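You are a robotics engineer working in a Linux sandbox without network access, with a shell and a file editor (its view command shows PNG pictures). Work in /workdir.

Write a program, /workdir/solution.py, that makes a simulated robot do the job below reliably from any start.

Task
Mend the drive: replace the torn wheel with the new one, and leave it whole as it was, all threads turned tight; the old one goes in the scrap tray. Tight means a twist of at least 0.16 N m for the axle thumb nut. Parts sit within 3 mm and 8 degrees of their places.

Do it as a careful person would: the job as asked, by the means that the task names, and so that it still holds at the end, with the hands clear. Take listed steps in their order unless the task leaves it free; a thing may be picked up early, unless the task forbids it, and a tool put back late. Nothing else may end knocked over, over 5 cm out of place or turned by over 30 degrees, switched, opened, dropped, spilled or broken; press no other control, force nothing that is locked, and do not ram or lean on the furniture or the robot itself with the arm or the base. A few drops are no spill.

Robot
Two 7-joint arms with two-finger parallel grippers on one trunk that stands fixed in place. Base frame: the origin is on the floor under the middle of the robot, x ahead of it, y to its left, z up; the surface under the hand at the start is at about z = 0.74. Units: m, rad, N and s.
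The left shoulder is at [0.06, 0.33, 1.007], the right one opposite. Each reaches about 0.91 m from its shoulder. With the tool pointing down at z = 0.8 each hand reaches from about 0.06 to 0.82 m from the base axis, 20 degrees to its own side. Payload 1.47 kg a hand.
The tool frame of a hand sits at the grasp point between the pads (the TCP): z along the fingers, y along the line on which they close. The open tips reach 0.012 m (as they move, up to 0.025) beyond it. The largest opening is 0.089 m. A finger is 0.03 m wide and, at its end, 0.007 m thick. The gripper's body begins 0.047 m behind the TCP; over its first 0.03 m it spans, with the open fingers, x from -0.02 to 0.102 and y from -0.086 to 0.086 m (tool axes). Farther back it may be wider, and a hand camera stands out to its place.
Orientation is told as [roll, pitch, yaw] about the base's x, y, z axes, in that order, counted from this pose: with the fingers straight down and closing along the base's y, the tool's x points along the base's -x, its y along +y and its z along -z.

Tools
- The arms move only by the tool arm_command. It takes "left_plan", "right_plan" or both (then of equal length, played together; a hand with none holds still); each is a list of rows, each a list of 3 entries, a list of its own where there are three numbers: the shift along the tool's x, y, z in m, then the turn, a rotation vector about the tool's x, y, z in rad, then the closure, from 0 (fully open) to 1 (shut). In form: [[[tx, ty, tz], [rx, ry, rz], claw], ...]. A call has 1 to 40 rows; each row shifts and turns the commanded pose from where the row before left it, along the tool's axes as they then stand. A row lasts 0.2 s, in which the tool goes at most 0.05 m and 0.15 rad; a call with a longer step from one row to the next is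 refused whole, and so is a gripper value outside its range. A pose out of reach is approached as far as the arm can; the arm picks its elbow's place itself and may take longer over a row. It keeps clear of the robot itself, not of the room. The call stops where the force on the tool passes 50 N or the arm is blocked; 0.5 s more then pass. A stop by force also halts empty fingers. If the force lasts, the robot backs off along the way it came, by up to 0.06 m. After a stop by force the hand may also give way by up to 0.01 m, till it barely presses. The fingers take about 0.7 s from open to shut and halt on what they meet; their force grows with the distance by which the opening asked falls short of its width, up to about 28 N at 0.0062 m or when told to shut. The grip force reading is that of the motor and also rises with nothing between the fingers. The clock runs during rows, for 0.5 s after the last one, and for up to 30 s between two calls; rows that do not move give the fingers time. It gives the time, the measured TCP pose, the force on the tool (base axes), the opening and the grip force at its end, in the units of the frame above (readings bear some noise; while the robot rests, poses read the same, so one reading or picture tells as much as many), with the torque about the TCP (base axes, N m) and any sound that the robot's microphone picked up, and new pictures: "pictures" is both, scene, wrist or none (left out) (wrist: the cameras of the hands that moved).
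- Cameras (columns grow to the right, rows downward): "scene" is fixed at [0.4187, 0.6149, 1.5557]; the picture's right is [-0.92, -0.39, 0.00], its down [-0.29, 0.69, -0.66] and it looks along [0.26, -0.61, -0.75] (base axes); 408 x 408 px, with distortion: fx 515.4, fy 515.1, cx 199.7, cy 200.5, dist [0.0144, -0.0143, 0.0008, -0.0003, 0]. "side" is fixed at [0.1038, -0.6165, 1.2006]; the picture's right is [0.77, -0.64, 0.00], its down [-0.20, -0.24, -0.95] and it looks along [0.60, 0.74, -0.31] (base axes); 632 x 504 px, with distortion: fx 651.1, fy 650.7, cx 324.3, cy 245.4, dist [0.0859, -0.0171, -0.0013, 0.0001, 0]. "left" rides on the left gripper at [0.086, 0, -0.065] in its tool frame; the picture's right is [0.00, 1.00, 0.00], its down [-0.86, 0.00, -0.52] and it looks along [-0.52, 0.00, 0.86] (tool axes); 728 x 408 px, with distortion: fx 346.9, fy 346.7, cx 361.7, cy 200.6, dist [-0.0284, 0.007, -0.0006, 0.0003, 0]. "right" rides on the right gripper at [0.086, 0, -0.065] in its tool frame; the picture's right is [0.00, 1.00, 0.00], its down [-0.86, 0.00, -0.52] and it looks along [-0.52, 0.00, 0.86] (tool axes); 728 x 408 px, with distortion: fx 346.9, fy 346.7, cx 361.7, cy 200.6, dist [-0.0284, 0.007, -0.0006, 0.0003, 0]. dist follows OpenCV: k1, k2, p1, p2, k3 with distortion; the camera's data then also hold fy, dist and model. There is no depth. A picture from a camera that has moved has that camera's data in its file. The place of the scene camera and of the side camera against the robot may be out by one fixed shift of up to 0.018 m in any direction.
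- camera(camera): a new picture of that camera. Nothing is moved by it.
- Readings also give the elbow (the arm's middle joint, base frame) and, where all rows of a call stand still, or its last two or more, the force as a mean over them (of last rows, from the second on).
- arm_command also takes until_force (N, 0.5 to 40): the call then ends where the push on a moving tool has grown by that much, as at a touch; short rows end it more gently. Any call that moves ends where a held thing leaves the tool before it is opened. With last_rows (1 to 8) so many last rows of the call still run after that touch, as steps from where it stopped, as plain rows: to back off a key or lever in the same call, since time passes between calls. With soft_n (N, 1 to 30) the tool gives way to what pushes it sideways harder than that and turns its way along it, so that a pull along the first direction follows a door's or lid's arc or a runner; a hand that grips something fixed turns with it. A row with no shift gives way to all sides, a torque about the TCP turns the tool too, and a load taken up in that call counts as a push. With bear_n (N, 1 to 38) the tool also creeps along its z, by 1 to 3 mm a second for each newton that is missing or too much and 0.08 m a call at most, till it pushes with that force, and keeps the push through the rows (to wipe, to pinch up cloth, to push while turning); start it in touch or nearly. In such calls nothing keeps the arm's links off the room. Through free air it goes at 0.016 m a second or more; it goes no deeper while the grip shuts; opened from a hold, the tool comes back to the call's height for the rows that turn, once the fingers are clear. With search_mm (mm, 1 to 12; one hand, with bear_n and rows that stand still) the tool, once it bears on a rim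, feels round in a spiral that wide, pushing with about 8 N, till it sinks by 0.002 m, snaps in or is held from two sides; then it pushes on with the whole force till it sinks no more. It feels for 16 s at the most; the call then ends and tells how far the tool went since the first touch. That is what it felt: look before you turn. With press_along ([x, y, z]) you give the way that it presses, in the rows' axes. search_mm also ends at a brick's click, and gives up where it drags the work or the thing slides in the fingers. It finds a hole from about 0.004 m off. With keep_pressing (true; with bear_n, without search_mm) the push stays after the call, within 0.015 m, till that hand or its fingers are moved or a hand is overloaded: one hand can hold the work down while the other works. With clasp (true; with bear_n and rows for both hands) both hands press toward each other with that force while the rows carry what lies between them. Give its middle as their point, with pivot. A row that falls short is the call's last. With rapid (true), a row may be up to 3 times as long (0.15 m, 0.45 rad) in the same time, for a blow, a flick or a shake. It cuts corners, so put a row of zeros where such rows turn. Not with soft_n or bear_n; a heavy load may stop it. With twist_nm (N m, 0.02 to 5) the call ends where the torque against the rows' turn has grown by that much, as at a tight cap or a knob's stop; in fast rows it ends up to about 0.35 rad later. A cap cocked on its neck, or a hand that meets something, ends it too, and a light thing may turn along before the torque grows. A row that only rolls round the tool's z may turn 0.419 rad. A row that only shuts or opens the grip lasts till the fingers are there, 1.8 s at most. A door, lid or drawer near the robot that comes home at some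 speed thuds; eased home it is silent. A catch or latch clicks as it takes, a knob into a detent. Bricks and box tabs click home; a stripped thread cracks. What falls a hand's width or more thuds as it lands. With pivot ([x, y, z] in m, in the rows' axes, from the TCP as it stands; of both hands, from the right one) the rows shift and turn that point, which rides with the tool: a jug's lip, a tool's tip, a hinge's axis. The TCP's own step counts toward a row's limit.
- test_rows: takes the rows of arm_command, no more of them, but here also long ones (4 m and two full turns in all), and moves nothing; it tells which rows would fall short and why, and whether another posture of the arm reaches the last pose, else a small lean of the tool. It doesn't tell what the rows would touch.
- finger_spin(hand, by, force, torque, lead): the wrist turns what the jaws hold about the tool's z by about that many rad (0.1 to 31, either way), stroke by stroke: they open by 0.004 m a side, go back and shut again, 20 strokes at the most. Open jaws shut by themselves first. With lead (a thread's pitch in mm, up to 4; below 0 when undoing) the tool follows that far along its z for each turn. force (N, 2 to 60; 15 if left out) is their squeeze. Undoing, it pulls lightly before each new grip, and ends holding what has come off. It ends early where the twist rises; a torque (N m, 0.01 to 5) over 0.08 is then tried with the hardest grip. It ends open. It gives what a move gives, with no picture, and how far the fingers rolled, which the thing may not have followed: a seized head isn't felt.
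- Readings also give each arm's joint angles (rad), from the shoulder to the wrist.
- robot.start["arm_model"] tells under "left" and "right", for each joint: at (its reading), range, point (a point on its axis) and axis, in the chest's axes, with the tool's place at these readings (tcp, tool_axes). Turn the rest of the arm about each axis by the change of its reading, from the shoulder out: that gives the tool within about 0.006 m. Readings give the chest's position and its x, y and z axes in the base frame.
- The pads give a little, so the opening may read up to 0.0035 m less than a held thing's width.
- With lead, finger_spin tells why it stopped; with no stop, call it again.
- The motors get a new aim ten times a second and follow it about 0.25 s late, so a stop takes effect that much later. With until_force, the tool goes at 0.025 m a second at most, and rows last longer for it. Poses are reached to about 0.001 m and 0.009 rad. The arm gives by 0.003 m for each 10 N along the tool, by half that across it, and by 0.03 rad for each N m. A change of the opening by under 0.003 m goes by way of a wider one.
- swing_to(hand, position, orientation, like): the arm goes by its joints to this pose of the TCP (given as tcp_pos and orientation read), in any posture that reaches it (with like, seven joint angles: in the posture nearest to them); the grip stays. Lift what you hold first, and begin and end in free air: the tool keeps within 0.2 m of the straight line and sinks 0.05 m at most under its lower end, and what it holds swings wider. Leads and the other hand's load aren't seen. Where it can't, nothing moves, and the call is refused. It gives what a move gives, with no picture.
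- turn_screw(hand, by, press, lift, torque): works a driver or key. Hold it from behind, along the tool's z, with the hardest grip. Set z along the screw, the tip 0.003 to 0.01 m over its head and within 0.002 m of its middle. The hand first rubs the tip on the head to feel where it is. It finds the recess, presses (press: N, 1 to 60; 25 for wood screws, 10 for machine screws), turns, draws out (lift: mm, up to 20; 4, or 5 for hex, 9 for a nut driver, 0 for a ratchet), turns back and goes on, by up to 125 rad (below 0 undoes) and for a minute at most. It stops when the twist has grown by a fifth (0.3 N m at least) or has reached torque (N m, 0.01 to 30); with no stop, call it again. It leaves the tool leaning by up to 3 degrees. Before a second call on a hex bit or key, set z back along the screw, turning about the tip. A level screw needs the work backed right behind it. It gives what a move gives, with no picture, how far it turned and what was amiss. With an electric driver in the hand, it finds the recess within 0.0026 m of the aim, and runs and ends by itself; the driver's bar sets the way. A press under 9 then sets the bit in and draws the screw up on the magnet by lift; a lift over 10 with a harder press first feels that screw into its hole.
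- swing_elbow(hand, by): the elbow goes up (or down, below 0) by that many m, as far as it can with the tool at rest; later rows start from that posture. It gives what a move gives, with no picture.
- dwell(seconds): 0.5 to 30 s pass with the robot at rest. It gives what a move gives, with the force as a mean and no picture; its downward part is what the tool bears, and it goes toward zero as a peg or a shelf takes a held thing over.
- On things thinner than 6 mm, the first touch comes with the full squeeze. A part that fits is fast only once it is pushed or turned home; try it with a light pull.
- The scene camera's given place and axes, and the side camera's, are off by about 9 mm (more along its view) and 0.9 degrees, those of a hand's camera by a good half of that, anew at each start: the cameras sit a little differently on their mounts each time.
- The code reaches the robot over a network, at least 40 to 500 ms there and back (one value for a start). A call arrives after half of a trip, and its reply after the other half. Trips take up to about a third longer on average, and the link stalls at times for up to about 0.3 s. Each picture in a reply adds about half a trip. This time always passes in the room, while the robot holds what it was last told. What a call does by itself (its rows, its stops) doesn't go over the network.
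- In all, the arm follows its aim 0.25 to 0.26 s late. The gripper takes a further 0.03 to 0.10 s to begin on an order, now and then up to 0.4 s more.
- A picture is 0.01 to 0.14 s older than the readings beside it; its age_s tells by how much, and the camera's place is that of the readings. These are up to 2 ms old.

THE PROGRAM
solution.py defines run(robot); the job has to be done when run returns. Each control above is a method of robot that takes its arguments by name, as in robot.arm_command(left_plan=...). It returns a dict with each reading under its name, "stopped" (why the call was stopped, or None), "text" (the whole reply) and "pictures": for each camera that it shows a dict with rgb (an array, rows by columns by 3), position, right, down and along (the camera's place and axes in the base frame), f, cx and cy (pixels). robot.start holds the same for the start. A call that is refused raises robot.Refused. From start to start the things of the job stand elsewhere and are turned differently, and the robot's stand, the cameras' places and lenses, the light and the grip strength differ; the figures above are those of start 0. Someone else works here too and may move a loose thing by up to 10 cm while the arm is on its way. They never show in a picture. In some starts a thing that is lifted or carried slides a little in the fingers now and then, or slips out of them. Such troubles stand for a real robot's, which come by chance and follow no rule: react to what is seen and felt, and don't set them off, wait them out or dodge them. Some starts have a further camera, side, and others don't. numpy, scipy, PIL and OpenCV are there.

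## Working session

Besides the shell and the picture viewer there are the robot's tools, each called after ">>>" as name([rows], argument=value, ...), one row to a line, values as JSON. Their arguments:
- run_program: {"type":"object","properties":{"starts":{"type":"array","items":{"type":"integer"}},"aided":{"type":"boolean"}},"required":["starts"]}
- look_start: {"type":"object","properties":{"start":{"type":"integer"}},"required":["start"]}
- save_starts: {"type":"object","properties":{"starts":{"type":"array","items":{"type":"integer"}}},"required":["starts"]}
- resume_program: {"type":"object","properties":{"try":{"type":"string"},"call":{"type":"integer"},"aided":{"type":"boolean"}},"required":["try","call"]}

Start 0 reads:
time_s: 0.0
left_tcp_pos: [0.4355, 0.1568, 1.0395]
left_orientation: [0.0, 0.0, 0.0]
left_wrist_force: [-0.9, -0.8, -0.2]
left_torque: [0.0, -0.04, 0.03]
left_gripper_width: 0.0888
left_gripper_force: 0.0
left_joint angles: [0.627, -0.225, -0.173, 2.066, -0.04, 1.299, -2.674]
left_elbow: [0.0536, 0.3463, 1.304]
right_tcp_pos: [0.3758, -0.1108, 1.0852]
right_orientation: [0.0, 0.0, 0.0]
right_wrist_force: [-0.1, -0.6, -0.2]
right_torque: [-0.02, 0.01, 0.01]
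right_gripper_width: 0.089
right_gripper_force: 0.1
right_joint angles: [0.976, -0.335, -0.304, 2.023, -0.099, 1.442, -2.442]
right_elbow: [0.0475, -0.3796, 1.2986]
chest position: [-0.0001, 0.0001, 1.0071]
chest axes: [[1.0, 0.0004, 0.0], [-0.0004, 1.0, 0.0], [0.0, 0.0, 1.0]]
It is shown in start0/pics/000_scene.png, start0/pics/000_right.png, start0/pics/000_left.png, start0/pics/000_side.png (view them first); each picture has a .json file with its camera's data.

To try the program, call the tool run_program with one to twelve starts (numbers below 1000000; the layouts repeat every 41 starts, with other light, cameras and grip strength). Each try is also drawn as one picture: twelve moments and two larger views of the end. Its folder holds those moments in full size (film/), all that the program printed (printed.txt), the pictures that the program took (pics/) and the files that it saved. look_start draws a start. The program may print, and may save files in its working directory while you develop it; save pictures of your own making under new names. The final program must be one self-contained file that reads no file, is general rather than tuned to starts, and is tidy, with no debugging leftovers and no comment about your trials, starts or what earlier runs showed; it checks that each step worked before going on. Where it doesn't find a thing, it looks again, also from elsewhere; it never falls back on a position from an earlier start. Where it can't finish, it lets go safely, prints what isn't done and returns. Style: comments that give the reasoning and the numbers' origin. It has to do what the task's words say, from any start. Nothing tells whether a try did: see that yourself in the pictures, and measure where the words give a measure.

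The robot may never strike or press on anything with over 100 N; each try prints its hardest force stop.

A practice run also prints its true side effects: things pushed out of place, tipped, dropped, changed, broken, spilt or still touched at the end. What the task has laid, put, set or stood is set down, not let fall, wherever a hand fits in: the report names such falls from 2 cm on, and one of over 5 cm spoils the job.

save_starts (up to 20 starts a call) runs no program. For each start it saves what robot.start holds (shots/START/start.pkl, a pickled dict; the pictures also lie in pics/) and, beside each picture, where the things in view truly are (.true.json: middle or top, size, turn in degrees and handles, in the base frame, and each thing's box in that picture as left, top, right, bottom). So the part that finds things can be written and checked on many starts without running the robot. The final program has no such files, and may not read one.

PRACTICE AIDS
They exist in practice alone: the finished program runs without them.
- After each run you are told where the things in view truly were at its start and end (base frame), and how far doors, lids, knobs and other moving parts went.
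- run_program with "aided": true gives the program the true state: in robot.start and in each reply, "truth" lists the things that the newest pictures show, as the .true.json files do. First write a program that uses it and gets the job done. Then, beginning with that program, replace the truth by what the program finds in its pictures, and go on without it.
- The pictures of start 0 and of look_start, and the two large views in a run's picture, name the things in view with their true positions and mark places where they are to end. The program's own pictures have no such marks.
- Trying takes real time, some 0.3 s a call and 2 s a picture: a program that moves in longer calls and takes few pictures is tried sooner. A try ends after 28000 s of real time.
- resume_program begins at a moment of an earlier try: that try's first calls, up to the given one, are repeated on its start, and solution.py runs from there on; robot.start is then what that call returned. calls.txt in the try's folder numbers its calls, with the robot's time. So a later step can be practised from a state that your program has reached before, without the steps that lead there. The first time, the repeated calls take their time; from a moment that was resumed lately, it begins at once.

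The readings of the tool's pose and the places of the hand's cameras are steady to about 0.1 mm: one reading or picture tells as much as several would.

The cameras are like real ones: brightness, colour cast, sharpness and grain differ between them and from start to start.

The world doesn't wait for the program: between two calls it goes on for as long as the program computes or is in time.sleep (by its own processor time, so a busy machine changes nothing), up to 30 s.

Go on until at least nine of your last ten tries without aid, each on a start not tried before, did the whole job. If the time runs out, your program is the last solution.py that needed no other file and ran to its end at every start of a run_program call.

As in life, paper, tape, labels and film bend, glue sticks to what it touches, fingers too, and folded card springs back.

```bash
cd /workdir; ls -laR . | head -60; nproc; free -g; python3 -c "import sys, numpy, scipy, cv2, PIL; print(sys.version, numpy.__version__, scipy.__version__, cv2.__version__, PIL.__version__)"
```

```text
.:
total 16
drwxr-xr-x  4 agent agent 4096 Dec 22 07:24 .
drwxr-xr-x 22 root  root  4096 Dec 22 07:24 ..
drwxr-xr-x  2 agent agent 4096 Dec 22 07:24 pics
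drwxr-xr-x  3 agent agent 4096 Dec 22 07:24 start0

./pics:
total 8
drwxr-xr-x 2 agent agent 4096 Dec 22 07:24 .
drwxr-xr-x 4 agent agent 4096 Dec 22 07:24 ..

./start0:
total 12
drwxr-xr-x 3 agent agent 4096 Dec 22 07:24 .
drwxr-xr-x 4 agent agent 4096 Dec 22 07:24 ..
drwxr-xr-x 2 agent agent 4096 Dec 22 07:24 pics

./start0/pics:
total 1232
drwxr-xr-x 2 agent agent   4096 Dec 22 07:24 .
drwxr-xr-x 3 agent agent   4096 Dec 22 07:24 ..
-rw-r--r-- 1 agent agent    274 Jan  1  1970 000_left.json
-rw-r--r-- 1 agent agent 332400 Jan  1  1970 000_left.png
-rw-r--r-- 1 agent agent    275 Jan  1  1970 000_right.json
-rw-r--r-- 1 agent agent 311044 Jan  1  1970 000_right.png
-rw-r--r-- 1 agent agent    278 Jan  1  1970 000_scene.json
-rw-r--r-- 1 agent agent 220946 Jan  1  1970 000_scene.png
-rw-r--r-- 1 agent agent    277 Jan  1  1970 000_side.json
-rw-r--r-- 1 agent agent 365669 Jan  1  1970 000_side.png
2
               total        used        free      shared  buff/cache   available
Mem:               3           0           3           0           0           3
Swap:              0           0           0
3.13.15 (main, Aug  5 2026, 12:25:43) [GCC 15.3.0] 2.3.5 1.16.1 4.12.0 12.3.0
```

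View /workdir/start0/pics/000_scene.png

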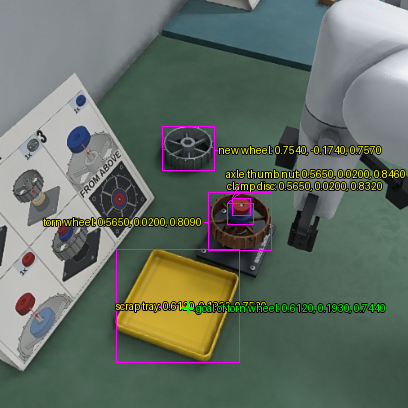

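View /workdir/start0/pics/000_right.png

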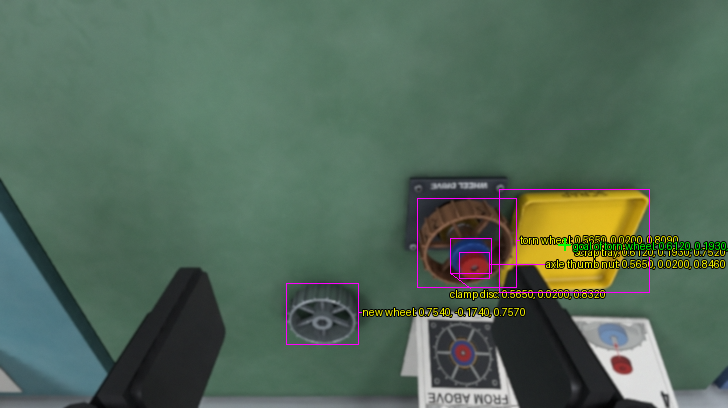

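View /workdir/start0/pics/000_left.png

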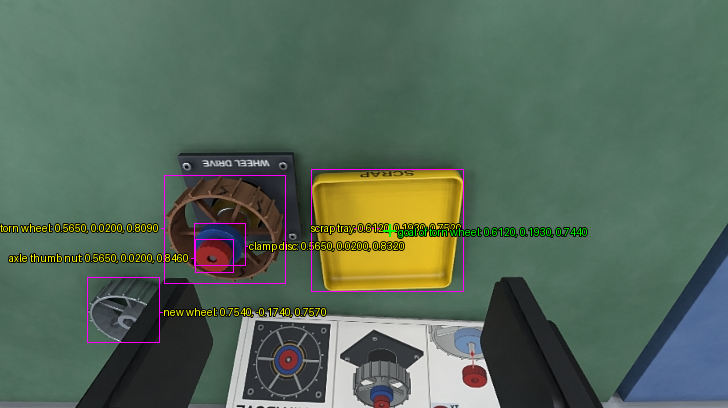

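View /workdir/start0/pics/000_side.png

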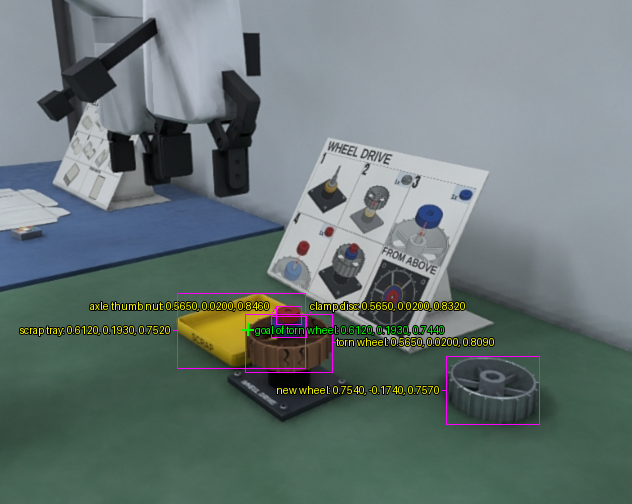

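>>> save_starts(starts=[0,1,2,3,4,5,6,7,8,9,10,11,12,13,14,15,16,17,18,19])

```text
shots/0: start.pkl, pics/000_scene.true.json, pics/000_right.true.json, pics/000_left.true.json, pics/000_side.true.json
shots/1: start.pkl, pics/000_scene.true.json, pics/000_right.true.json, pics/000_left.true.json, pics/000_side.true.json
shots/2: start.pkl, pics/000_scene.true.json, pics/000_right.true.json, pics/000_left.true.json, pics/000_side.true.json
shots/3: start.pkl, pics/000_scene.true.json, pics/000_right.true.json, pics/000_left.true.json, pics/000_side.true.json
shots/4: start.pkl, pics/000_scene.true.json, pics/000_right.true.json, pics/000_left.true.json, pics/000_side.true.json
shots/5: start.pkl, pics/000_scene.true.json, pics/000_right.true.json, pics/000_left.true.json, pics/000_side.true.json
shots/6: start.pkl, pics/000_scene.true.json, pics/000_right.true.json, pics/000_left.true.json, pics/000_side.true.json
shots/7: start.pkl, pics/000_scene.true.json, pics/000_right.true.json, pics/000_left.true.json, pics/000_side.true.json
shots/8: start.pkl, pics/000_scene.true.json, pics/000_right.true.json, pics/000_left.true.json, pics/000_side.true.json
shots/9: start.pkl, pics/000_scene.true.json, pics/000_right.true.json, pics/000_left.true.json, pics/000_side.true.json
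shots/10: start.pkl, pics/000_scene.true.json, pics/000_right.true.json, pics/000_left.true.json, pics/000_side.true.json
shots/11: start.pkl, pics/000_scene.true.json, pics/000_right.true.json, pics/000_left.true.json, pics/000_side.true.json
shots/12: start.pkl, pics/000_scene.true.json, pics/000_right.true.json, pics/000_left.true.json, pics/000_side.true.json
shots/13: start.pkl, pics/000_scene.true.json, pics/000_right.true.json, pics/000_left.true.json, pics/000_side.true.json
shots/14: start.pkl, pics/000_scene.true.json, pics/000_right.true.json, pics/000_left.true.json, pics/000_side.true.json
shots/15: start.pkl, pics/000_scene.true.json, pics/000_right.true.json, pics/000_left.true.json, pics/000_side.true.json
shots/16: start.pkl, pics/000_scene.true.json, pics/000_right.true.json, pics/000_left.true.json, pics/000_side.true.json
shots/17: start.pkl, pics/000_scene.true.json, pics/000_right.true.json, pics/000_left.true.json, pics/000_side.true.json
shots/18: start.pkl, pics/000_scene.true.json, pics/000_right.true.json, pics/000_left.true.json, pics/000_side.true.json
shots/19: start.pkl, pics/000_scene.true.json, pics/000_right.true.json, pics/000_left.true.json, pics/000_side.true.json
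```

```bash
cd /workdir; cat start0/pics/*.json; ls -R shots | head -40
```

```text
{"position": [0.3496, 0.1563, 1.1055], "right": [-0.0008, 1.0, -0.0001], "down": [0.8555, 0.0008, 0.5179], "along": [0.5179, 0.0003, -0.8555], "f": 346.9, "cx": 361.7, "cy": 200.6, "fy": 346.7, "dist": [-0.0284, 0.007, -0.0006, 0.0003, 0], "model": "radial", "age_s": 0.041}{"position": [0.2891, -0.1108, 1.1492], "right": [-0.0007, 1.0, -0.0003], "down": [0.8554, 0.0008, 0.5179], "along": [0.5179, 0.0001, -0.8554], "f": 346.9, "cx": 361.7, "cy": 200.6, "fy": 346.7, "dist": [-0.0284, 0.007, -0.0006, 0.0003, 0], "model": "radial", "age_s": 0.046}{"position": [0.4187, 0.6149, 1.5557], "right": [-0.9212, -0.3892, 0.0], "down": [-0.2925, 0.6925, -0.6595], "along": [0.2566, -0.6075, -0.7517], "f": 515.4, "cx": 199.7, "cy": 200.5, "fy": 515.1, "dist": [0.0144, -0.0143, 0.0008, -0.0003, 0], "model": "radial", "age_s": 0.099}{"position": [0.1038, -0.6165, 1.2006], "right": [0.7725, -0.635, 0.0], "down": [-0.1953, -0.2376, -0.9515], "along": [0.6042, 0.7351, -0.3076], "f": 651.1, "cx": 324.3, "cy": 245.4, "fy": 650.7, "dist": [0.0859, -0.0171, -0.0013, 0.0001, 0], "model": "radial", "age_s": 0.085}shots:
0
1
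10
11
12
13
14
15
16
17
18
19
2
3
4
5
6
7
8
9

shots/0:
pics
start.pkl

shots/0/pics:
000_left.json
000_left.png
000_left.true.json
000_right.json
000_right.png
000_right.true.json
000_scene.json
000_scene.png
000_scene.true.json
000_side.json
000_side.png
000_side.true.json
```

```bash
cd /workdir; cat shots/0/pics/000_scene.true.json; echo; python3 -c "
import pickle
s=pickle.load(open('shots/0/start.pkl','rb'))
for k,v in s.items():
    if k=='pictures':
        for c,p in v.items(): print(c,{a:(b if a!='rgb' else b.shape) for a,b in p.items()})
    else: print(k,':',v)
"
```

```text
{"time_s": 0.0, "things": [{"name": "new wheel", "centre": [0.754, -0.174, 0.757], "size": [0.115, 0.116, 0.034], "yaw": -62.0, "tilt": 0, "foot_top_z": [0.74, 0.774], "box": [162, 126, 214, 170]}, {"name": "clamp disc", "centre": [0.565, 0.02, 0.832], "size": [0.046, 0.046, 0.012], "yaw": -90.0, "tilt": 0, "foot_top_z": [0.826, 0.838], "box": [227, 203, 253, 224]}, {"name": "axle thumb nut", "centre": [0.565, 0.02, 0.846], "size": [0.032, 0.032, 0.016], "yaw": -90.0, "tilt": 0, "foot_top_z": [0.838, 0.854], "box": [232, 198, 250, 215]}, {"name": "torn wheel", "centre": [0.565, 0.02, 0.809], "size": [0.115, 0.116, 0.034], "yaw": -90.0, "tilt": 0, "foot_top_z": [0.792, 0.826], "box": [208, 192, 271, 250]}, {"name": "scrap", "top": [0.612, 0.193, 0.744], "size": [0.164, 0.164], "yaw": -88.0}, {"name": "scrap tray", "centre": [0.612, 0.193, 0.752], "size": [0.17, 0.17, 0.025], "yaw": -88.0, "tilt": 0, "foot_top_z": [0.74, 0.765], "box": [116, 249, 239, 362]}]}
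stopped : None
text : time_s: 0.0
left_tcp_pos: [0.4355, 0.1568, 1.0395]
left_orientation: [0.0, 0.0, 0.0]
left_wrist_force: [-0.9, -0.8, -0.2]
left_torque: [0.0, -0.04, 0.03]
left_gripper_width: 0.0888
left_gripper_force: 0.0
left_joint angles: [0.627, -0.225, -0.173, 2.066, -0.04, 1.299, -2.674]
left_elbow: [0.0536, 0.3463, 1.304]
right_tcp_pos: [0.3758, -0.1108, 1.0852]
right_orientation: [0.0, 0.0, 0.0]
right_wrist_force: [-0.1, -0.6, -0.2]
right_torque: [-0.02, 0.01, 0.01]
right_gripper_width: 0.089
right_gripper_force: 0.1
right_joint angles: [0.976, -0.335, -0.304, 2.023, -0.099, 1.442, -2.442]
right_elbow: [0.0475, -0.3796, 1.2986]
chest position: [-0.0001, 0.0001, 1.0071]
chest axes: [[1.0, 0.0004, 0.0], [-0.0004, 1.0, 0.0], [0.0, 0.0, 1.0]]
time_s : 0.0
left_tcp_pos : [0.4355, 0.1568, 1.0395]
left_orientation : [0.0, 0.0, 0.0]
left_wrist_force : [-0.9, -0.8, -0.2]
left_torque : [0.0, -0.04, 0.03]
left_gripper_width : 0.0888
left_gripper_force : 0.0
left_joint angles : [0.627, -0.225, -0.173, 2.066, -0.04, 1.299, -2.674]
left_elbow : [0.0536, 0.3463, 1.304]
right_tcp_pos : [0.3758, -0.1108, 1.0852]
right_orientation : [0.0, 0.0, 0.0]
right_wrist_force : [-0.1, -0.6, -0.2]
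right_torque : [-0.02, 0.01, 0.01]
right_gripper_width : 0.089
right_gripper_force : 0.1
right_joint angles : [0.976, -0.335, -0.304, 2.023, -0.099, 1.442, -2.442]
right_elbow : [0.0475, -0.3796, 1.2986]
chest position : [-0.0001, 0.0001, 1.0071]
chest axes : [[1.0, 0.0004, 0.0], [-0.0004, 1.0, 0.0], [0.0, 0.0, 1.0]]
scene {'position': array([0.4187, 0.6149, 1.5557]), 'right': array([-0.9212, -0.3892,  0.    ]), 'down': array([-0.2925,  0.6925, -0.6595]), 'along': array([ 0.2566, -0.6075, -0.7517]), 'f': 515.4, 'cx': 199.7, 'cy': 200.5, 'fy': 515.1, 'dist': array([ 0.0144, -0.0143,  0.0008, -0.0003,  0.    ]), 'model': 'radial', 'age_s': 0.099, 'rgb': (408, 408, 3)}
right {'position': array([ 0.2891, -0.1108,  1.1492]), 'right': array([-7.e-04,  1.e+00, -3.e-04]), 'down': array([8.554e-01, 8.000e-04, 5.179e-01]), 'along': array([ 5.179e-01,  1.000e-04, -8.554e-01]), 'f': 346.9, 'cx': 361.7, 'cy': 200.6, 'fy': 346.7, 'dist': array([-0.0284,  0.007 , -0.0006,  0.0003,  0.    ]), 'model': 'radial', 'age_s': 0.046, 'rgb': (408, 728, 3)}
left {'position': array([0.3496, 0.1563, 1.1055]), 'right': array([-8.e-04,  1.e+00, -1.e-04]), 'down': array([8.555e-01, 8.000e-04, 5.179e-01]), 'along': array([ 5.179e-01,  3.000e-04, -8.555e-01]), 'f': 346.9, 'cx': 361.7, 'cy': 200.6, 'fy': 346.7, 'dist': array([-0.0284,  0.007 , -0.0006,  0.0003,  0.    ]), 'model': 'radial', 'age_s': 0.041, 'rgb': (408, 728, 3)}
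side {'position': array([ 0.1038, -0.6165,  1.2006]), 'right': array([ 0.7725, -0.635 ,  0.    ]), 'down': array([-0.1953, -0.2376, -0.9515]), 'along': array([ 0.6042,  0.7351, -0.3076]), 'f': 651.1, 'cx': 324.3, 'cy': 245.4, 'fy': 650.7, 'dist': array([ 0.0859, -0.0171, -0.0013,  0.0001,  0.    ]), 'model': 'radial', 'age_s': 0.085, 'rgb': (504, 632, 3)}
arm_model : {'left': {'at': [0.6257, -0.22497, -0.17349, 2.0656, -0.03997, 1.298, -2.67384], 'range': [[-3.05433, 3.05433], [-2.02458, 2.05949], [-3.05433, 3.05433], [-0.05236, 3.15905], [-3.05433, 3.05433], [-1.65806, 3.10669], [-3.05433, 3.05433]], 'point': [[0.06, 0.33, 0.0], [0.06, 0.33, 0.0], [0.007, 0.3683, 0.2856], [0.0532, 0.3461, 0.2972], [0.3676, 0.1909, 0.2794], [0.3676, 0.1909, 0.2794], [0.4355, 0.1566, 0.1824]], 'axis': [[0.0, 0.0, -1.0], [0.5857, 0.8105, 0.0], [0.1809, -0.1307, -0.9748], [0.4406, 0.8969, -0.0385], [-0.8597, 0.4339, 0.2695], [0.4506, 0.8927, 0.0], [0.0001, 0.0, 1.0]], 'slides': [False, False, False, False, False, False, False], 'tcp': [0.4355, 0.1566, 0.0326], 'tool_axes': [[-1.0, -0.0004, 0.0001], [-0.0004, 1.0, 0.0], [-0.0001, 0.0, -1.0]]}, 'right': {'at': [0.97651, -0.33528, -0.30456, 2.02266, -0.09931, 1.44077, -2.44102], 'range': [[-3.05433, 3.05433], [-2.02458, 2.05949], [-3.05433, 3.05433], [-0.05236, 3.15905], [-3.05433, 3.05433], [-1.65806, 3.10669], [-3.05433, 3.05433]], 'point': [[0.06, -0.33, 0.0], [0.06, -0.33, 0.0], [0.006, -0.4099, 0.2767], [0.0455, -0.3795, 0.2932], [0.3177, -0.1599, 0.3251], [0.3177, -0.1599, 0.3251], [0.3757, -0.1109, 0.2281]], 'axis': [[0.0, 0.0, 1.0], [-0.8285, 0.5599, 0.0], [-0.1843, -0.2726, 0.9443], [-0.6319, 0.7688, 0.0987], [0.7578, 0.6395, -0.1299], [-0.6449, 0.7643, 0.0004], [-0.0004, 0.0001, -1.0]], 'slides': [False, False, False, False, False, False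, False], 'tcp': [0.3757, -0.1109, 0.0783], 'tool_axes': [[-1.0, -0.0004, 0.0004], [-0.0004, 1.0, 0.0001], [-0.0004, 0.0001, -1.0]]}}
```

>>> save_starts(starts=[20,21,22,23,24,25,26,27,28,29])

```text
shots/20: start.pkl, pics/000_scene.true.json, pics/000_right.true.json, pics/000_left.true.json, pics/000_side.true.json
shots/21: start.pkl, pics/000_scene.true.json, pics/000_right.true.json, pics/000_left.true.json, pics/000_side.true.json
shots/22: start.pkl, pics/000_scene.true.json, pics/000_right.true.json, pics/000_left.true.json, pics/000_side.true.json
shots/23: start.pkl, pics/000_scene.true.json, pics/000_right.true.json, pics/000_left.true.json, pics/000_side.true.json
shots/24: start.pkl, pics/000_scene.true.json, pics/000_right.true.json, pics/000_left.true.json, pics/000_side.true.json
shots/25: start.pkl, pics/000_scene.true.json, pics/000_right.true.json, pics/000_left.true.json, pics/000_side.true.json
shots/26: start.pkl, pics/000_scene.true.json, pics/000_right.true.json, pics/000_left.true.json, pics/000_side.true.json
shots/27: start.pkl, pics/000_scene.true.json, pics/000_right.true.json, pics/000_left.true.json, pics/000_side.true.json
shots/28: start.pkl, pics/000_scene.true.json, pics/000_right.true.json, pics/000_left.true.json, pics/000_side.true.json
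shots/29: start.pkl, pics/000_scene.true.json, pics/000_right.true.json, pics/000_left.true.json, pics/000_side.true.json
```

```bash
cd /workdir; python3 -c "
import pickle,json,glob
import numpy as np
for i in range(30):
    s=pickle.load(open(f'shots/{i}/start.pkl','rb'))
    T={}
    for f in glob.glob(f'shots/{i}/pics/*.true.json'):
        for t in json.load(open(f))['things']: T[t['name']]=t
    print(i, list(s['pictures']), s['left_tcp_pos'], s['right_tcp_pos'], s['left_orientation'], s['chest position'], s['pictures']['scene']['position'])
    for n,t in sorted(T.items()):
        print('    ',n,t.get('centre',t.get('top')),t['size'],t['yaw'],t.get('foot_top_z'))
"
```

```text
0 ['scene', 'right', 'left', 'side'] [0.4355, 0.1568, 1.0395] [0.3758, -0.1108, 1.0852] [0.0, 0.0, 0.0] [-0.0001, 0.0001, 1.0071] [0.4187 0.6149 1.5557]
     axle thumb nut [0.565, 0.02, 0.846] [0.032, 0.032, 0.016] -90.0 [0.838, 0.854]
     clamp disc [0.565, 0.02, 0.832] [0.046, 0.046, 0.012] -90.0 [0.826, 0.838]
     new wheel [0.754, -0.174, 0.757] [0.115, 0.116, 0.034] -62.0 [0.74, 0.774]
     scrap [0.612, 0.193, 0.744] [0.164, 0.164] -88.0 None
     scrap tray [0.612, 0.193, 0.752] [0.17, 0.17, 0.025] -88.0 [0.74, 0.765]
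     torn wheel [0.565, 0.02, 0.809] [0.115, 0.116, 0.034] -90.0 [0.792, 0.826]
1 ['scene', 'right', 'left', 'side'] [0.3799, 0.0952, 1.0702] [0.3896, -0.2494, 1.0796] [0.0, 0.0, 0.0] [-0.0001, -0.0001, 1.0069] [0.1108 0.8517 1.5056]
     axle thumb nut [0.565, -0.13, 0.846] [0.032, 0.032, 0.016] -90.0 [0.838, 0.854]
     clamp disc [0.565, -0.13, 0.832] [0.046, 0.046, 0.012] -90.0 [0.826, 0.838]
     new wheel [0.667, -0.329, 0.757] [0.115, 0.116, 0.034] -134.0 [0.74, 0.774]
     scrap [0.606, 0.138, 0.744] [0.164, 0.164] -105.0 None
     scrap tray [0.606, 0.138, 0.752] [0.17, 0.17, 0.025] -105.0 [0.74, 0.765]
     torn wheel [0.565, -0.13, 0.809] [0.115, 0.116, 0.034] -90.0 [0.792, 0.826]
2 ['scene', 'right', 'left', 'side'] [0.3876, 0.253, 1.0717] [0.3756, -0.1112, 1.1402] [0.0, 0.0, 0.0] [0.0, 0.0001, 1.0071] [0.4778 0.8267 1.4779]
     axle thumb nut [0.615, 0.07, 0.846] [0.032, 0.032, 0.016] -90.0 [0.838, 0.854]
     clamp disc [0.615, 0.07, 0.832] [0.046, 0.046, 0.012] -90.0 [0.826, 0.838]
     new wheel [0.555, -0.167, 0.757] [0.115, 0.116, 0.034] -107.0 [0.74, 0.774]
     scrap [0.555, 0.257, 0.744] [0.164, 0.164] -75.0 None
     scrap tray [0.555, 0.257, 0.752] [0.17, 0.17, 0.025] -75.0 [0.74, 0.765]
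     torn wheel [0.615, 0.07, 0.809] [0.115, 0.116, 0.034] -90.0 [0.792, 0.826]
3 ['scene', 'right', 'left', 'side'] [0.336, 0.2009, 1.1419] [0.3741, -0.116, 1.135] [0.0, 0.0, 0.0] [-0.0001, 0.0001, 1.0069] [0.3636 0.5715 1.544 ]
     axle thumb nut [0.615, 0.02, 0.846] [0.032, 0.032, 0.016] -90.0 [0.838, 0.854]
     clamp disc [0.615, 0.02, 0.832] [0.046, 0.046, 0.012] -90.0 [0.826, 0.838]
     new wheel [0.582, -0.161, 0.757] [0.115, 0.116, 0.034] -70.0 [0.74, 0.774]
     scrap [0.551, 0.277, 0.744] [0.164, 0.164] -85.0 None
     torn wheel [0.615, 0.02, 0.809] [0.115, 0.116, 0.034] -90.0 [0.792, 0.826]
4 ['scene', 'right', 'left', 'side'] [0.3838, 0.0788, 1.1228] [0.396, -0.2398, 1.0575] [0.0, 0.0, 0.0] [0.0, -0.0, 1.0071] [0.4277 0.6328 1.3641]
     axle thumb nut [0.615, -0.13, 0.846] [0.032, 0.032, 0.016] -90.0 [0.838, 0.854]
     clamp disc [0.615, -0.13, 0.832] [0.046, 0.046, 0.012] -90.0 [0.826, 0.838]
     new wheel [0.734, -0.423, 0.757] [0.115, 0.116, 0.034] 1.0 [0.74, 0.774]
     scrap [0.558, 0.061, 0.744] [0.164, 0.164] -102.0 None
     scrap tray [0.558, 0.061, 0.752] [0.17, 0.17, 0.025] -102.0 [0.74, 0.765]
     torn wheel [0.615, -0.13, 0.809] [0.115, 0.116, 0.034] -90.0 [0.792, 0.826]
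5 ['scene', 'right', 'left', 'side'] [0.3798, 0.0953, 1.0885] [0.4904, -0.3172, 1.043] [0.0, 0.0, 0.0] [0.0001, -0.0, 1.0071] [0.4506 0.6793 1.3592]
     axle thumb nut [0.565, -0.08, 0.846] [0.032, 0.032, 0.016] -90.0 [0.838, 0.854]
     clamp disc [0.565, -0.08, 0.832] [0.046, 0.046, 0.012] -90.0 [0.826, 0.838]
     new wheel [0.442, -0.249, 0.757] [0.115, 0.116, 0.034] -142.0 [0.74, 0.774]
     scrap [0.669, 0.14, 0.744] [0.164, 0.164] -103.0 None
     torn wheel [0.565, -0.08, 0.809] [0.115, 0.116, 0.034] -90.0 [0.792, 0.826]
6 ['scene', 'right', 'left', 'side'] [0.455, 0.0838, 1.0505] [0.3534, -0.2987, 1.1378] [0.0, 0.0, 0.0] [0.0, 0.0, 1.0069] [ 0.8207 -0.5577  1.6609]
     axle thumb nut [0.565, -0.13, 0.846] [0.032, 0.032, 0.016] -90.0 [0.838, 0.854]
     clamp disc [0.565, -0.13, 0.832] [0.046, 0.046, 0.012] -90.0 [0.826, 0.838]
     new wheel [0.505, -0.394, 0.757] [0.115, 0.116, 0.034] 2.0 [0.74, 0.774]
     scrap [0.518, 0.101, 0.744] [0.164, 0.164] -106.0 None
     scrap tray [0.518, 0.101, 0.752] [0.17, 0.17, 0.025] -106.0 [0.74, 0.765]
     torn wheel [0.565, -0.13, 0.809] [0.115, 0.116, 0.034] -90.0 [0.792, 0.826]
7 ['scene', 'right', 'left', 'side'] [0.3568, 0.1615, 1.0939] [0.3523, -0.1714, 1.1122] [0.0, 0.0, 0.0] [0.0, 0.0002, 1.0071] [0.3271 0.4109 1.602 ]
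     axle thumb nut [0.565, -0.03, 0.846] [0.032, 0.032, 0.016] -90.0 [0.838, 0.854]
     clamp disc [0.565, -0.03, 0.832] [0.046, 0.046, 0.012] -90.0 [0.826, 0.838]
     new wheel [0.629, -0.158, 0.757] [0.115, 0.116, 0.034] 124.0 [0.74, 0.774]
     scrap [0.56, 0.151, 0.744] [0.164, 0.164] -91.0 None
     scrap tray [0.56, 0.151, 0.752] [0.17, 0.17, 0.025] -91.0 [0.74, 0.765]
     torn wheel [0.565, -0.03, 0.809] [0.115, 0.116, 0.034] -90.0 [0.792, 0.826]
8 ['scene', 'right', 'left', 'side'] [0.3718, 0.1226, 1.1198] [0.3569, -0.1613, 1.113] [0.0, 0.0, 0.0] [-0.0001, -0.0, 1.0071] [ 0.0715 -0.8963  1.5486]
     axle thumb nut [0.565, -0.08, 0.846] [0.032, 0.032, 0.016] -90.0 [0.838, 0.854]
     clamp disc [0.565, -0.08, 0.832] [0.046, 0.046, 0.012] -90.0 [0.826, 0.838]
     new wheel [0.52, -0.246, 0.757] [0.115, 0.116, 0.034] -37.0 [0.74, 0.774]
     scrap [0.621, 0.132, 0.744] [0.164, 0.164] -96.0 None
     scrap tray [0.621, 0.132, 0.752] [0.17, 0.17, 0.025] -96.0 [0.74, 0.765]
     torn wheel [0.565, -0.08, 0.809] [0.115, 0.116, 0.034] -90.0 [0.792, 0.826]
9 ['scene', 'right', 'left', 'side'] [0.4217, 0.2704, 1.0649] [0.3801, -0.0937, 1.0773] [0.0, 0.0, 0.0] [-0.0001, -0.0001, 1.0071] [0.4121 0.671  1.4913]
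     axle thumb nut [0.615, 0.02, 0.846] [0.032, 0.032, 0.016] -90.0 [0.838, 0.854]
     clamp disc [0.615, 0.02, 0.832] [0.046, 0.046, 0.012] -90.0 [0.826, 0.838]
     new wheel [0.737, 0.014, 0.757] [0.115, 0.116, 0.034] 175.0 [0.74, 0.774]
     scrap [0.671, 0.281, 0.744] [0.164, 0.164] -57.0 None
     scrap tray [0.671, 0.281, 0.752] [0.17, 0.17, 0.025] -57.0 [0.74, 0.765]
     torn wheel [0.615, 0.02, 0.809] [0.115, 0.116, 0.034] -90.0 [0.792, 0.826]
10 ['scene', 'right', 'left', 'side'] [0.3762, 0.1091, 1.1154] [0.4102, -0.2146, 1.0633] [0.0, 0.0, 0.0] [-0.0001, 0.0, 1.007] [0.0524 0.7903 1.4971]
     axle thumb nut [0.665, -0.13, 0.846] [0.032, 0.032, 0.016] -90.0 [0.838, 0.854]
     clamp disc [0.665, -0.13, 0.832] [0.046, 0.046, 0.012] -90.0 [0.826, 0.838]
     new wheel [0.538, -0.244, 0.757] [0.115, 0.116, 0.034] 157.0 [0.74, 0.774]
     scrap [0.636, 0.083, 0.744] [0.164, 0.164] -78.0 None
     torn wheel [0.665, -0.13, 0.809] [0.115, 0.116, 0.034] -90.0 [0.792, 0.826]
11 ['scene', 'right', 'left', 'side'] [0.3829, 0.0818, 1.0619] [0.4213, -0.3285, 1.0594] [0.0, 0.0, 0.0] [0.0001, -0.0, 1.0069] [0.4858 0.3428 1.6294]
     axle thumb nut [0.715, -0.13, 0.846] [0.032, 0.032, 0.016] -90.0 [0.838, 0.854]
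     clamp disc [0.715, -0.13, 0.832] [0.046, 0.046, 0.012] -90.0 [0.826, 0.838]
     new wheel [0.748, -0.392, 0.757] [0.115, 0.116, 0.034] -85.0 [0.74, 0.774]
     scrap [0.707, 0.13, 0.744] [0.164, 0.164] -61.0 None
     torn wheel [0.715, -0.13, 0.809] [0.115, 0.116, 0.034] -90.0 [0.792, 0.826]
12 ['scene', 'right', 'left', 'side'] [0.3802, 0.0939, 1.0595] [0.4794, -0.3595, 1.0335] [0.0, 0.0, 0.0] [0.0001, 0.0001, 1.0069] [0.3192 0.5482 1.3882]
     axle thumb nut [0.565, -0.13, 0.846] [0.032, 0.032, 0.016] -90.0 [0.838, 0.854]
     clamp disc [0.565, -0.13, 0.832] [0.046, 0.046, 0.012] -90.0 [0.826, 0.838]
     new wheel [0.568, -0.325, 0.757] [0.115, 0.116, 0.034] -149.0 [0.74, 0.774]
     scrap [0.599, 0.142, 0.744] [0.164, 0.164] -78.0 None
     scrap tray [0.599, 0.142, 0.752] [0.17, 0.17, 0.025] -78.0 [0.74, 0.765]
     torn wheel [0.565, -0.13, 0.809] [0.115, 0.116, 0.034] -90.0 [0.792, 0.826]
13 ['scene', 'right', 'left', 'side'] [0.413, 0.2091, 1.0673] [0.4262, -0.1811, 1.0523] [0.0, 0.0, 0.0] [-0.0002, -0.0001, 1.007] [0.4198 0.7126 1.4359]
     axle thumb nut [0.565, 0.02, 0.846] [0.032, 0.032, 0.016] -90.0 [0.838, 0.854]
     clamp disc [0.565, 0.02, 0.832] [0.046, 0.046, 0.012] -90.0 [0.826, 0.838]
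     new wheel [0.447, -0.156, 0.757] [0.115, 0.116, 0.034] 94.0 [0.74, 0.774]
     scrap [0.55, 0.272, 0.744] [0.164, 0.164] -67.0 None
     scrap tray [0.55, 0.272, 0.752] [0.17, 0.17, 0.025] -67.0 [0.74, 0.765]
     torn wheel [0.565, 0.02, 0.809] [0.115, 0.116, 0.034] -90.0 [0.792, 0.826]
14 ['scene', 'right', 'left', 'side'] [0.4187, 0.197, 1.0718] [0.3731, -0.1187, 1.0769] [0.0, 0.0, 0.002] [0.0, 0.0001, 1.0068] [0.4159 0.5366 1.6151]
     axle thumb nut [0.665, 0.07, 0.846] [0.032, 0.032, 0.016] -90.0 [0.838, 0.854]
     clamp disc [0.665, 0.07, 0.832] [0.046, 0.046, 0.012] -90.0 [0.826, 0.838]
     new wheel [0.693, -0.084, 0.757] [0.115, 0.116, 0.034] -87.0 [0.74, 0.774]
     scrap [0.601, 0.245, 0.744] [0.164, 0.164] -55.0 None
     scrap tray [0.601, 0.245, 0.752] [0.17, 0.17, 0.025] -55.0 [0.74, 0.765]
     torn wheel [0.665, 0.07, 0.809] [0.115, 0.116, 0.034] -90.0 [0.792, 0.826]
15 ['scene', 'right', 'left', 'side'] [0.3374, 0.1986, 1.1294] [0.4414, -0.139, 1.046] [0.0, 0.0, 0.0] [0.0, 0.0, 1.0069] [0.1185 0.8118 1.7934]
     axle thumb nut [0.565, 0.02, 0.846] [0.032, 0.032, 0.016] -90.0 [0.838, 0.854]
     clamp disc [0.565, 0.02, 0.832] [0.046, 0.046, 0.012] -90.0 [0.826, 0.838]
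     new wheel [0.699, -0.14, 0.757] [0.115, 0.116, 0.034] -67.0 [0.74, 0.774]
     scrap [0.505, 0.215, 0.744] [0.164, 0.164] -116.0 None
     scrap tray [0.505, 0.215, 0.752] [0.17, 0.17, 0.025] -116.0 [0.74, 0.765]
     torn wheel [0.565, 0.02, 0.809] [0.115, 0.116, 0.034] -90.0 [0.792, 0.826]
16 ['scene', 'right', 'left', 'side'] [0.385, 0.2573, 1.1105] [0.3797, -0.0956, 1.1061] [0.0, 0.0, 0.0] [-0.0, 0.0001, 1.007] [0.4031 0.5924 1.5285]
     axle thumb nut [0.615, 0.07, 0.846] [0.032, 0.032, 0.016] -90.0 [0.838, 0.854]
     clamp disc [0.615, 0.07, 0.832] [0.046, 0.046, 0.012] -90.0 [0.826, 0.838]
     new wheel [0.625, -0.106, 0.757] [0.115, 0.116, 0.034] 51.0 [0.74, 0.774]
     scrap [0.56, 0.255, 0.744] [0.164, 0.164] -52.0 None
     scrap tray [0.56, 0.255, 0.752] [0.17, 0.17, 0.025] -52.0 [0.74, 0.765]
     torn wheel [0.615, 0.07, 0.809] [0.115, 0.116, 0.034] -90.0 [0.792, 0.826]
17 ['scene', 'right', 'left', 'side'] [0.4244, 0.1837, 1.0407] [0.3731, -0.119, 1.1135] [0.0, -0.002, 0.0] [0.0, 0.0002, 1.0068] [ 0.2926 -0.503   1.4805]
     axle thumb nut [0.565, 0.02, 0.846] [0.032, 0.032, 0.016] -90.0 [0.838, 0.854]
     clamp disc [0.565, 0.02, 0.832] [0.046, 0.046, 0.012] -90.0 [0.826, 0.838]
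     new wheel [0.575, -0.167, 0.757] [0.115, 0.116, 0.034] -64.0 [0.74, 0.774]
     scrap [0.544, 0.223, 0.744] [0.164, 0.164] -107.0 None
     scrap tray [0.544, 0.223, 0.752] [0.17, 0.17, 0.025] -107.0 [0.74, 0.765]
     torn wheel [0.565, 0.02, 0.809] [0.115, 0.116, 0.034] -90.0 [0.792, 0.826]
18 ['scene', 'right', 'left', 'side'] [0.3376, 0.1985, 1.1282] [0.4501, -0.1077, 1.0547] [0.0, 0.0, 0.0] [-0.0, 0.0001, 1.0068] [0.2783 0.5665 1.59  ]
     axle thumb nut [0.615, 0.02, 0.846] [0.032, 0.032, 0.016] -90.0 [0.838, 0.854]
     clamp disc [0.615, 0.02, 0.832] [0.046, 0.046, 0.012] -90.0 [0.826, 0.838]
     new wheel [0.486, -0.027, 0.757] [0.115, 0.116, 0.034] -55.0 [0.74, 0.774]
     scrap [0.531, 0.275, 0.744] [0.164, 0.164] -91.0 None
     scrap tray [0.531, 0.275, 0.752] [0.17, 0.17, 0.025] -91.0 [0.74, 0.765]
     torn wheel [0.615, 0.02, 0.809] [0.115, 0.116, 0.034] -90.0 [0.792, 0.826]
19 ['scene', 'right', 'left', 'side'] [0.4034, 0.2266, 1.0523] [0.4453, -0.1264, 1.0335] [0.0, 0.0, 0.0] [0.0001, 0.0001, 1.0067] [0.4421 0.6021 1.4751]
     axle thumb nut [0.565, 0.02, 0.846] [0.032, 0.032, 0.016] -90.0 [0.838, 0.854]
     clamp disc [0.565, 0.02, 0.832] [0.046, 0.046, 0.012] -90.0 [0.826, 0.838]
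     new wheel [0.605, -0.118, 0.757] [0.115, 0.116, 0.034] 78.0 [0.74, 0.774]
     scrap [0.624, 0.237, 0.744] [0.164, 0.164] -74.0 None
     scrap tray [0.624, 0.237, 0.752] [0.17, 0.17, 0.025] -74.0 [0.74, 0.765]
     torn wheel [0.565, 0.02, 0.809] [0.115, 0.116, 0.034] -90.0 [0.792, 0.826]
20 ['scene', 'right', 'left', 'side'] [0.3655, 0.1406, 1.1108] [0.4392, -0.1465, 1.035] [0.0, 0.0, 0.0] [0.0001, -0.0, 1.0068] [0.0375 0.8655 1.6756]
     axle thumb nut [0.565, -0.03, 0.846] [0.032, 0.032, 0.016] -90.0 [0.838, 0.854]
     clamp disc [0.565, -0.03, 0.832] [0.046, 0.046, 0.012] -90.0 [0.826, 0.838]
     new wheel [0.627, -0.196, 0.757] [0.115, 0.116, 0.034] -69.0 [0.74, 0.774]
     scrap [0.524, 0.256, 0.744] [0.164, 0.164] -129.0 None
     scrap tray [0.524, 0.256, 0.752] [0.17, 0.17, 0.025] -129.0 [0.74, 0.765]
     torn wheel [0.565, -0.03, 0.809] [0.115, 0.116, 0.034] -90.0 [0.792, 0.826]
21 ['scene', 'right', 'left', 'side'] [0.3822, 0.0847, 1.073] [0.4049, -0.2239, 1.0766] [0.0, 0.0, 0.0] [0.0001, 0.0001, 1.007] [ 0.3829 -0.5276  1.4851]
     axle thumb nut [0.665, -0.08, 0.846] [0.032, 0.032, 0.016] -90.0 [0.838, 0.854]
     clamp disc [0.665, -0.08, 0.832] [0.046, 0.046, 0.012] -90.0 [0.826, 0.838]
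     new wheel [0.67, -0.257, 0.757] [0.115, 0.116, 0.034] 168.0 [0.74, 0.774]
     scrap [0.716, 0.157, 0.744] [0.164, 0.164] -97.0 None
     torn wheel [0.665, -0.08, 0.809] [0.115, 0.116, 0.034] -90.0 [0.792, 0.826]
22 ['scene', 'right', 'left', 'side'] [0.4077, 0.2194, 1.0843] [0.3727, -0.1202, 1.1214] [0.0, 0.0, 0.0] [-0.0001, 0.0001, 1.0069] [0.2569 0.6823 1.4497]
     axle thumb nut [0.565, 0.07, 0.846] [0.032, 0.032, 0.016] -90.0 [0.838, 0.854]
     clamp disc [0.565, 0.07, 0.832] [0.046, 0.046, 0.012] -90.0 [0.826, 0.838]
     new wheel [0.514, -0.127, 0.757] [0.115, 0.116, 0.034] -70.0 [0.74, 0.774]
     scrap [0.548, 0.308, 0.744] [0.164, 0.164] -128.0 None
     scrap tray [0.548, 0.308, 0.752] [0.17, 0.17, 0.025] -128.0 [0.74, 0.765]
     torn wheel [0.565, 0.07, 0.809] [0.115, 0.116, 0.034] -90.0 [0.792, 0.826]
23 ['scene', 'right', 'left', 'side'] [0.3712, 0.1244, 1.1001] [0.3736, -0.2729, 1.1028] [0.0, 0.0, 0.0] [-0.0, -0.0001, 1.007] [ 0.1972 -0.8943  1.6076]
     axle thumb nut [0.615, -0.13, 0.846] [0.032, 0.032, 0.016] -90.0 [0.838, 0.854]
     clamp disc [0.615, -0.13, 0.832] [0.046, 0.046, 0.012] -90.0 [0.826, 0.838]
     new wheel [0.718, -0.236, 0.757] [0.115, 0.116, 0.034] 13.0 [0.74, 0.774]
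     scrap [0.677, 0.08, 0.744] [0.164, 0.164] -84.0 None
     torn wheel [0.615, -0.13, 0.809] [0.115, 0.116, 0.034] -90.0 [0.792, 0.826]
24 ['scene', 'right', 'left', 'side'] [0.3718, 0.1222, 1.1343] [0.4343, -0.1604, 1.0537] [0.0, 0.0, 0.0] [-0.0, 0.0001, 1.0071] [0.2932 0.5419 1.5853]
     axle thumb nut [0.565, -0.03, 0.846] [0.032, 0.032, 0.016] -90.0 [0.838, 0.854]
     clamp disc [0.565, -0.03, 0.832] [0.046, 0.046, 0.012] -90.0 [0.826, 0.838]
     new wheel [0.618, -0.177, 0.757] [0.115, 0.116, 0.034] 65.0 [0.74, 0.774]
     scrap [0.513, 0.223, 0.744] [0.164, 0.164] -69.0 None
     scrap tray [0.513, 0.223, 0.752] [0.17, 0.17, 0.025] -69.0 [0.74, 0.765]
     torn wheel [0.565, -0.03, 0.809] [0.115, 0.116, 0.034] -90.0 [0.792, 0.826]
25 ['scene', 'right', 'left', 'side'] [0.4398, 0.1446, 1.0416] [0.4307, -0.1695, 1.0661] [0.0, 0.0, 0.0] [-0.0002, -0.0001, 1.007] [0.2763 0.7094 1.4135]
     axle thumb nut [0.565, -0.03, 0.846] [0.032, 0.032, 0.016] -90.0 [0.838, 0.854]
     clamp disc [0.565, -0.03, 0.832] [0.046, 0.046, 0.012] -90.0 [0.826, 0.838]
     new wheel [0.493, -0.216, 0.757] [0.115, 0.116, 0.034] 65.0 [0.74, 0.774]
     scrap [0.508, 0.159, 0.744] [0.164, 0.164] -129.0 None
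     scrap tray [0.508, 0.159, 0.752] [0.17, 0.17, 0.025] -129.0 [0.74, 0.765]
     torn wheel [0.565, -0.03, 0.809] [0.115, 0.116, 0.034] -90.0 [0.792, 0.826]
26 ['scene', 'right', 'left', 'side'] [0.3779, 0.1031, 1.0778] [0.3406, -0.1935, 1.109] [0.0, 0.0, 0.002] [0.0, -0.0001, 1.0071] [ 0.1777 -0.6028  1.4446]
     axle thumb nut [0.615, -0.08, 0.846] [0.032, 0.032, 0.016] -90.0 [0.838, 0.854]
     clamp disc [0.615, -0.08, 0.832] [0.046, 0.046, 0.012] -90.0 [0.826, 0.838]
     new wheel [0.457, -0.273, 0.757] [0.115, 0.116, 0.034] 152.0 [0.74, 0.774]
     scrap [0.613, 0.146, 0.744] [0.164, 0.164] -117.0 None
     scrap tray [0.613, 0.146, 0.752] [0.17, 0.17, 0.025] -117.0 [0.74, 0.765]
     torn wheel [0.615, -0.08, 0.809] [0.115, 0.116, 0.034] -90.0 [0.792, 0.826]
27 ['scene', 'right', 'left', 'side'] [0.376, 0.1096, 1.1346] [0.3909, -0.2475, 1.0822] [0.0, 0.0, 0.0] [0.0, 0.0, 1.007] [0.3166 0.4732 1.5196]
     axle thumb nut [0.665, -0.08, 0.846] [0.032, 0.032, 0.016] -90.0 [0.838, 0.854]
     clamp disc [0.665, -0.08, 0.832] [0.046, 0.046, 0.012] -90.0 [0.826, 0.838]
     new wheel [0.821, -0.3, 0.757] [0.115, 0.116, 0.034] -2.0 [0.74, 0.774]
     scrap [0.695, 0.129, 0.744] [0.164, 0.164] -71.0 None
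     torn wheel [0.665, -0.08, 0.809] [0.115, 0.116, 0.034] -90.0 [0.792, 0.826]
28 ['scene', 'right', 'left', 'side'] [0.3593, 0.1556, 1.0963] [0.3751, -0.113, 1.0693] [0.0, 0.0, 0.0] [-0.0, -0.0, 1.0068] [0.1501 0.6889 1.4171]
     axle thumb nut [0.565, -0.03, 0.846] [0.032, 0.032, 0.016] -90.0 [0.838, 0.854]
     clamp disc [0.565, -0.03, 0.832] [0.046, 0.046, 0.012] -90.0 [0.826, 0.838]
     new wheel [0.415, -0.037, 0.757] [0.115, 0.116, 0.034] 144.0 [0.74, 0.774]
     scrap [0.536, 0.217, 0.744] [0.164, 0.164] -99.0 None
     scrap tray [0.536, 0.217, 0.752] [0.17, 0.17, 0.025] -99.0 [0.74, 0.765]
     torn wheel [0.565, -0.03, 0.809] [0.115, 0.116, 0.034] -90.0 [0.792, 0.826]
29 ['scene', 'right', 'left', 'side'] [0.4193, 0.1957, 1.0789] [0.4299, -0.1717, 1.0328] [0.0, 0.0, 0.0] [-0.0, 0.0002, 1.0071] [-1.2000e-03  1.2541e+00  1.8070e+00]
     axle thumb nut [0.565, -0.03, 0.846] [0.032, 0.032, 0.016] -90.0 [0.838, 0.854]
     clamp disc [0.565, -0.03, 0.832] [0.046, 0.046, 0.012] -90.0 [0.826, 0.838]
     new wheel [0.411, -0.164, 0.757] [0.115, 0.116, 0.034] 157.0 [0.74, 0.774]
     scrap [0.615, 0.23, 0.744] [0.164, 0.164] -67.0 None
     scrap tray [0.615, 0.23, 0.752] [0.17, 0.17, 0.025] -67.0 [0.74, 0.765]
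     torn wheel [0.565, -0.03, 0.809] [0.115, 0.116, 0.034] -90.0 [0.792, 0.826]
```

```bash
cd /workdir; mkdir -p tmp; python3 -c "
import cv2,numpy as np
ims=[cv2.imread(f'shots/{i}/pics/000_scene.png') for i in range(30)]
print(set(i.shape for i in ims))
for k in range(3):
  L=[cv2.resize(i,(408,408)) for i in ims[k*12:k*12+12]]
  while len(L)<12: L.append(np.zeros((408,408,3),np.uint8))
  cv2.imwrite(f'tmp/scene{k}.png',np.vstack([np.hstack(L[r*4:r*4+4]) for r in range(3)]))
"
```

```text
{(408, 408, 3)}
```

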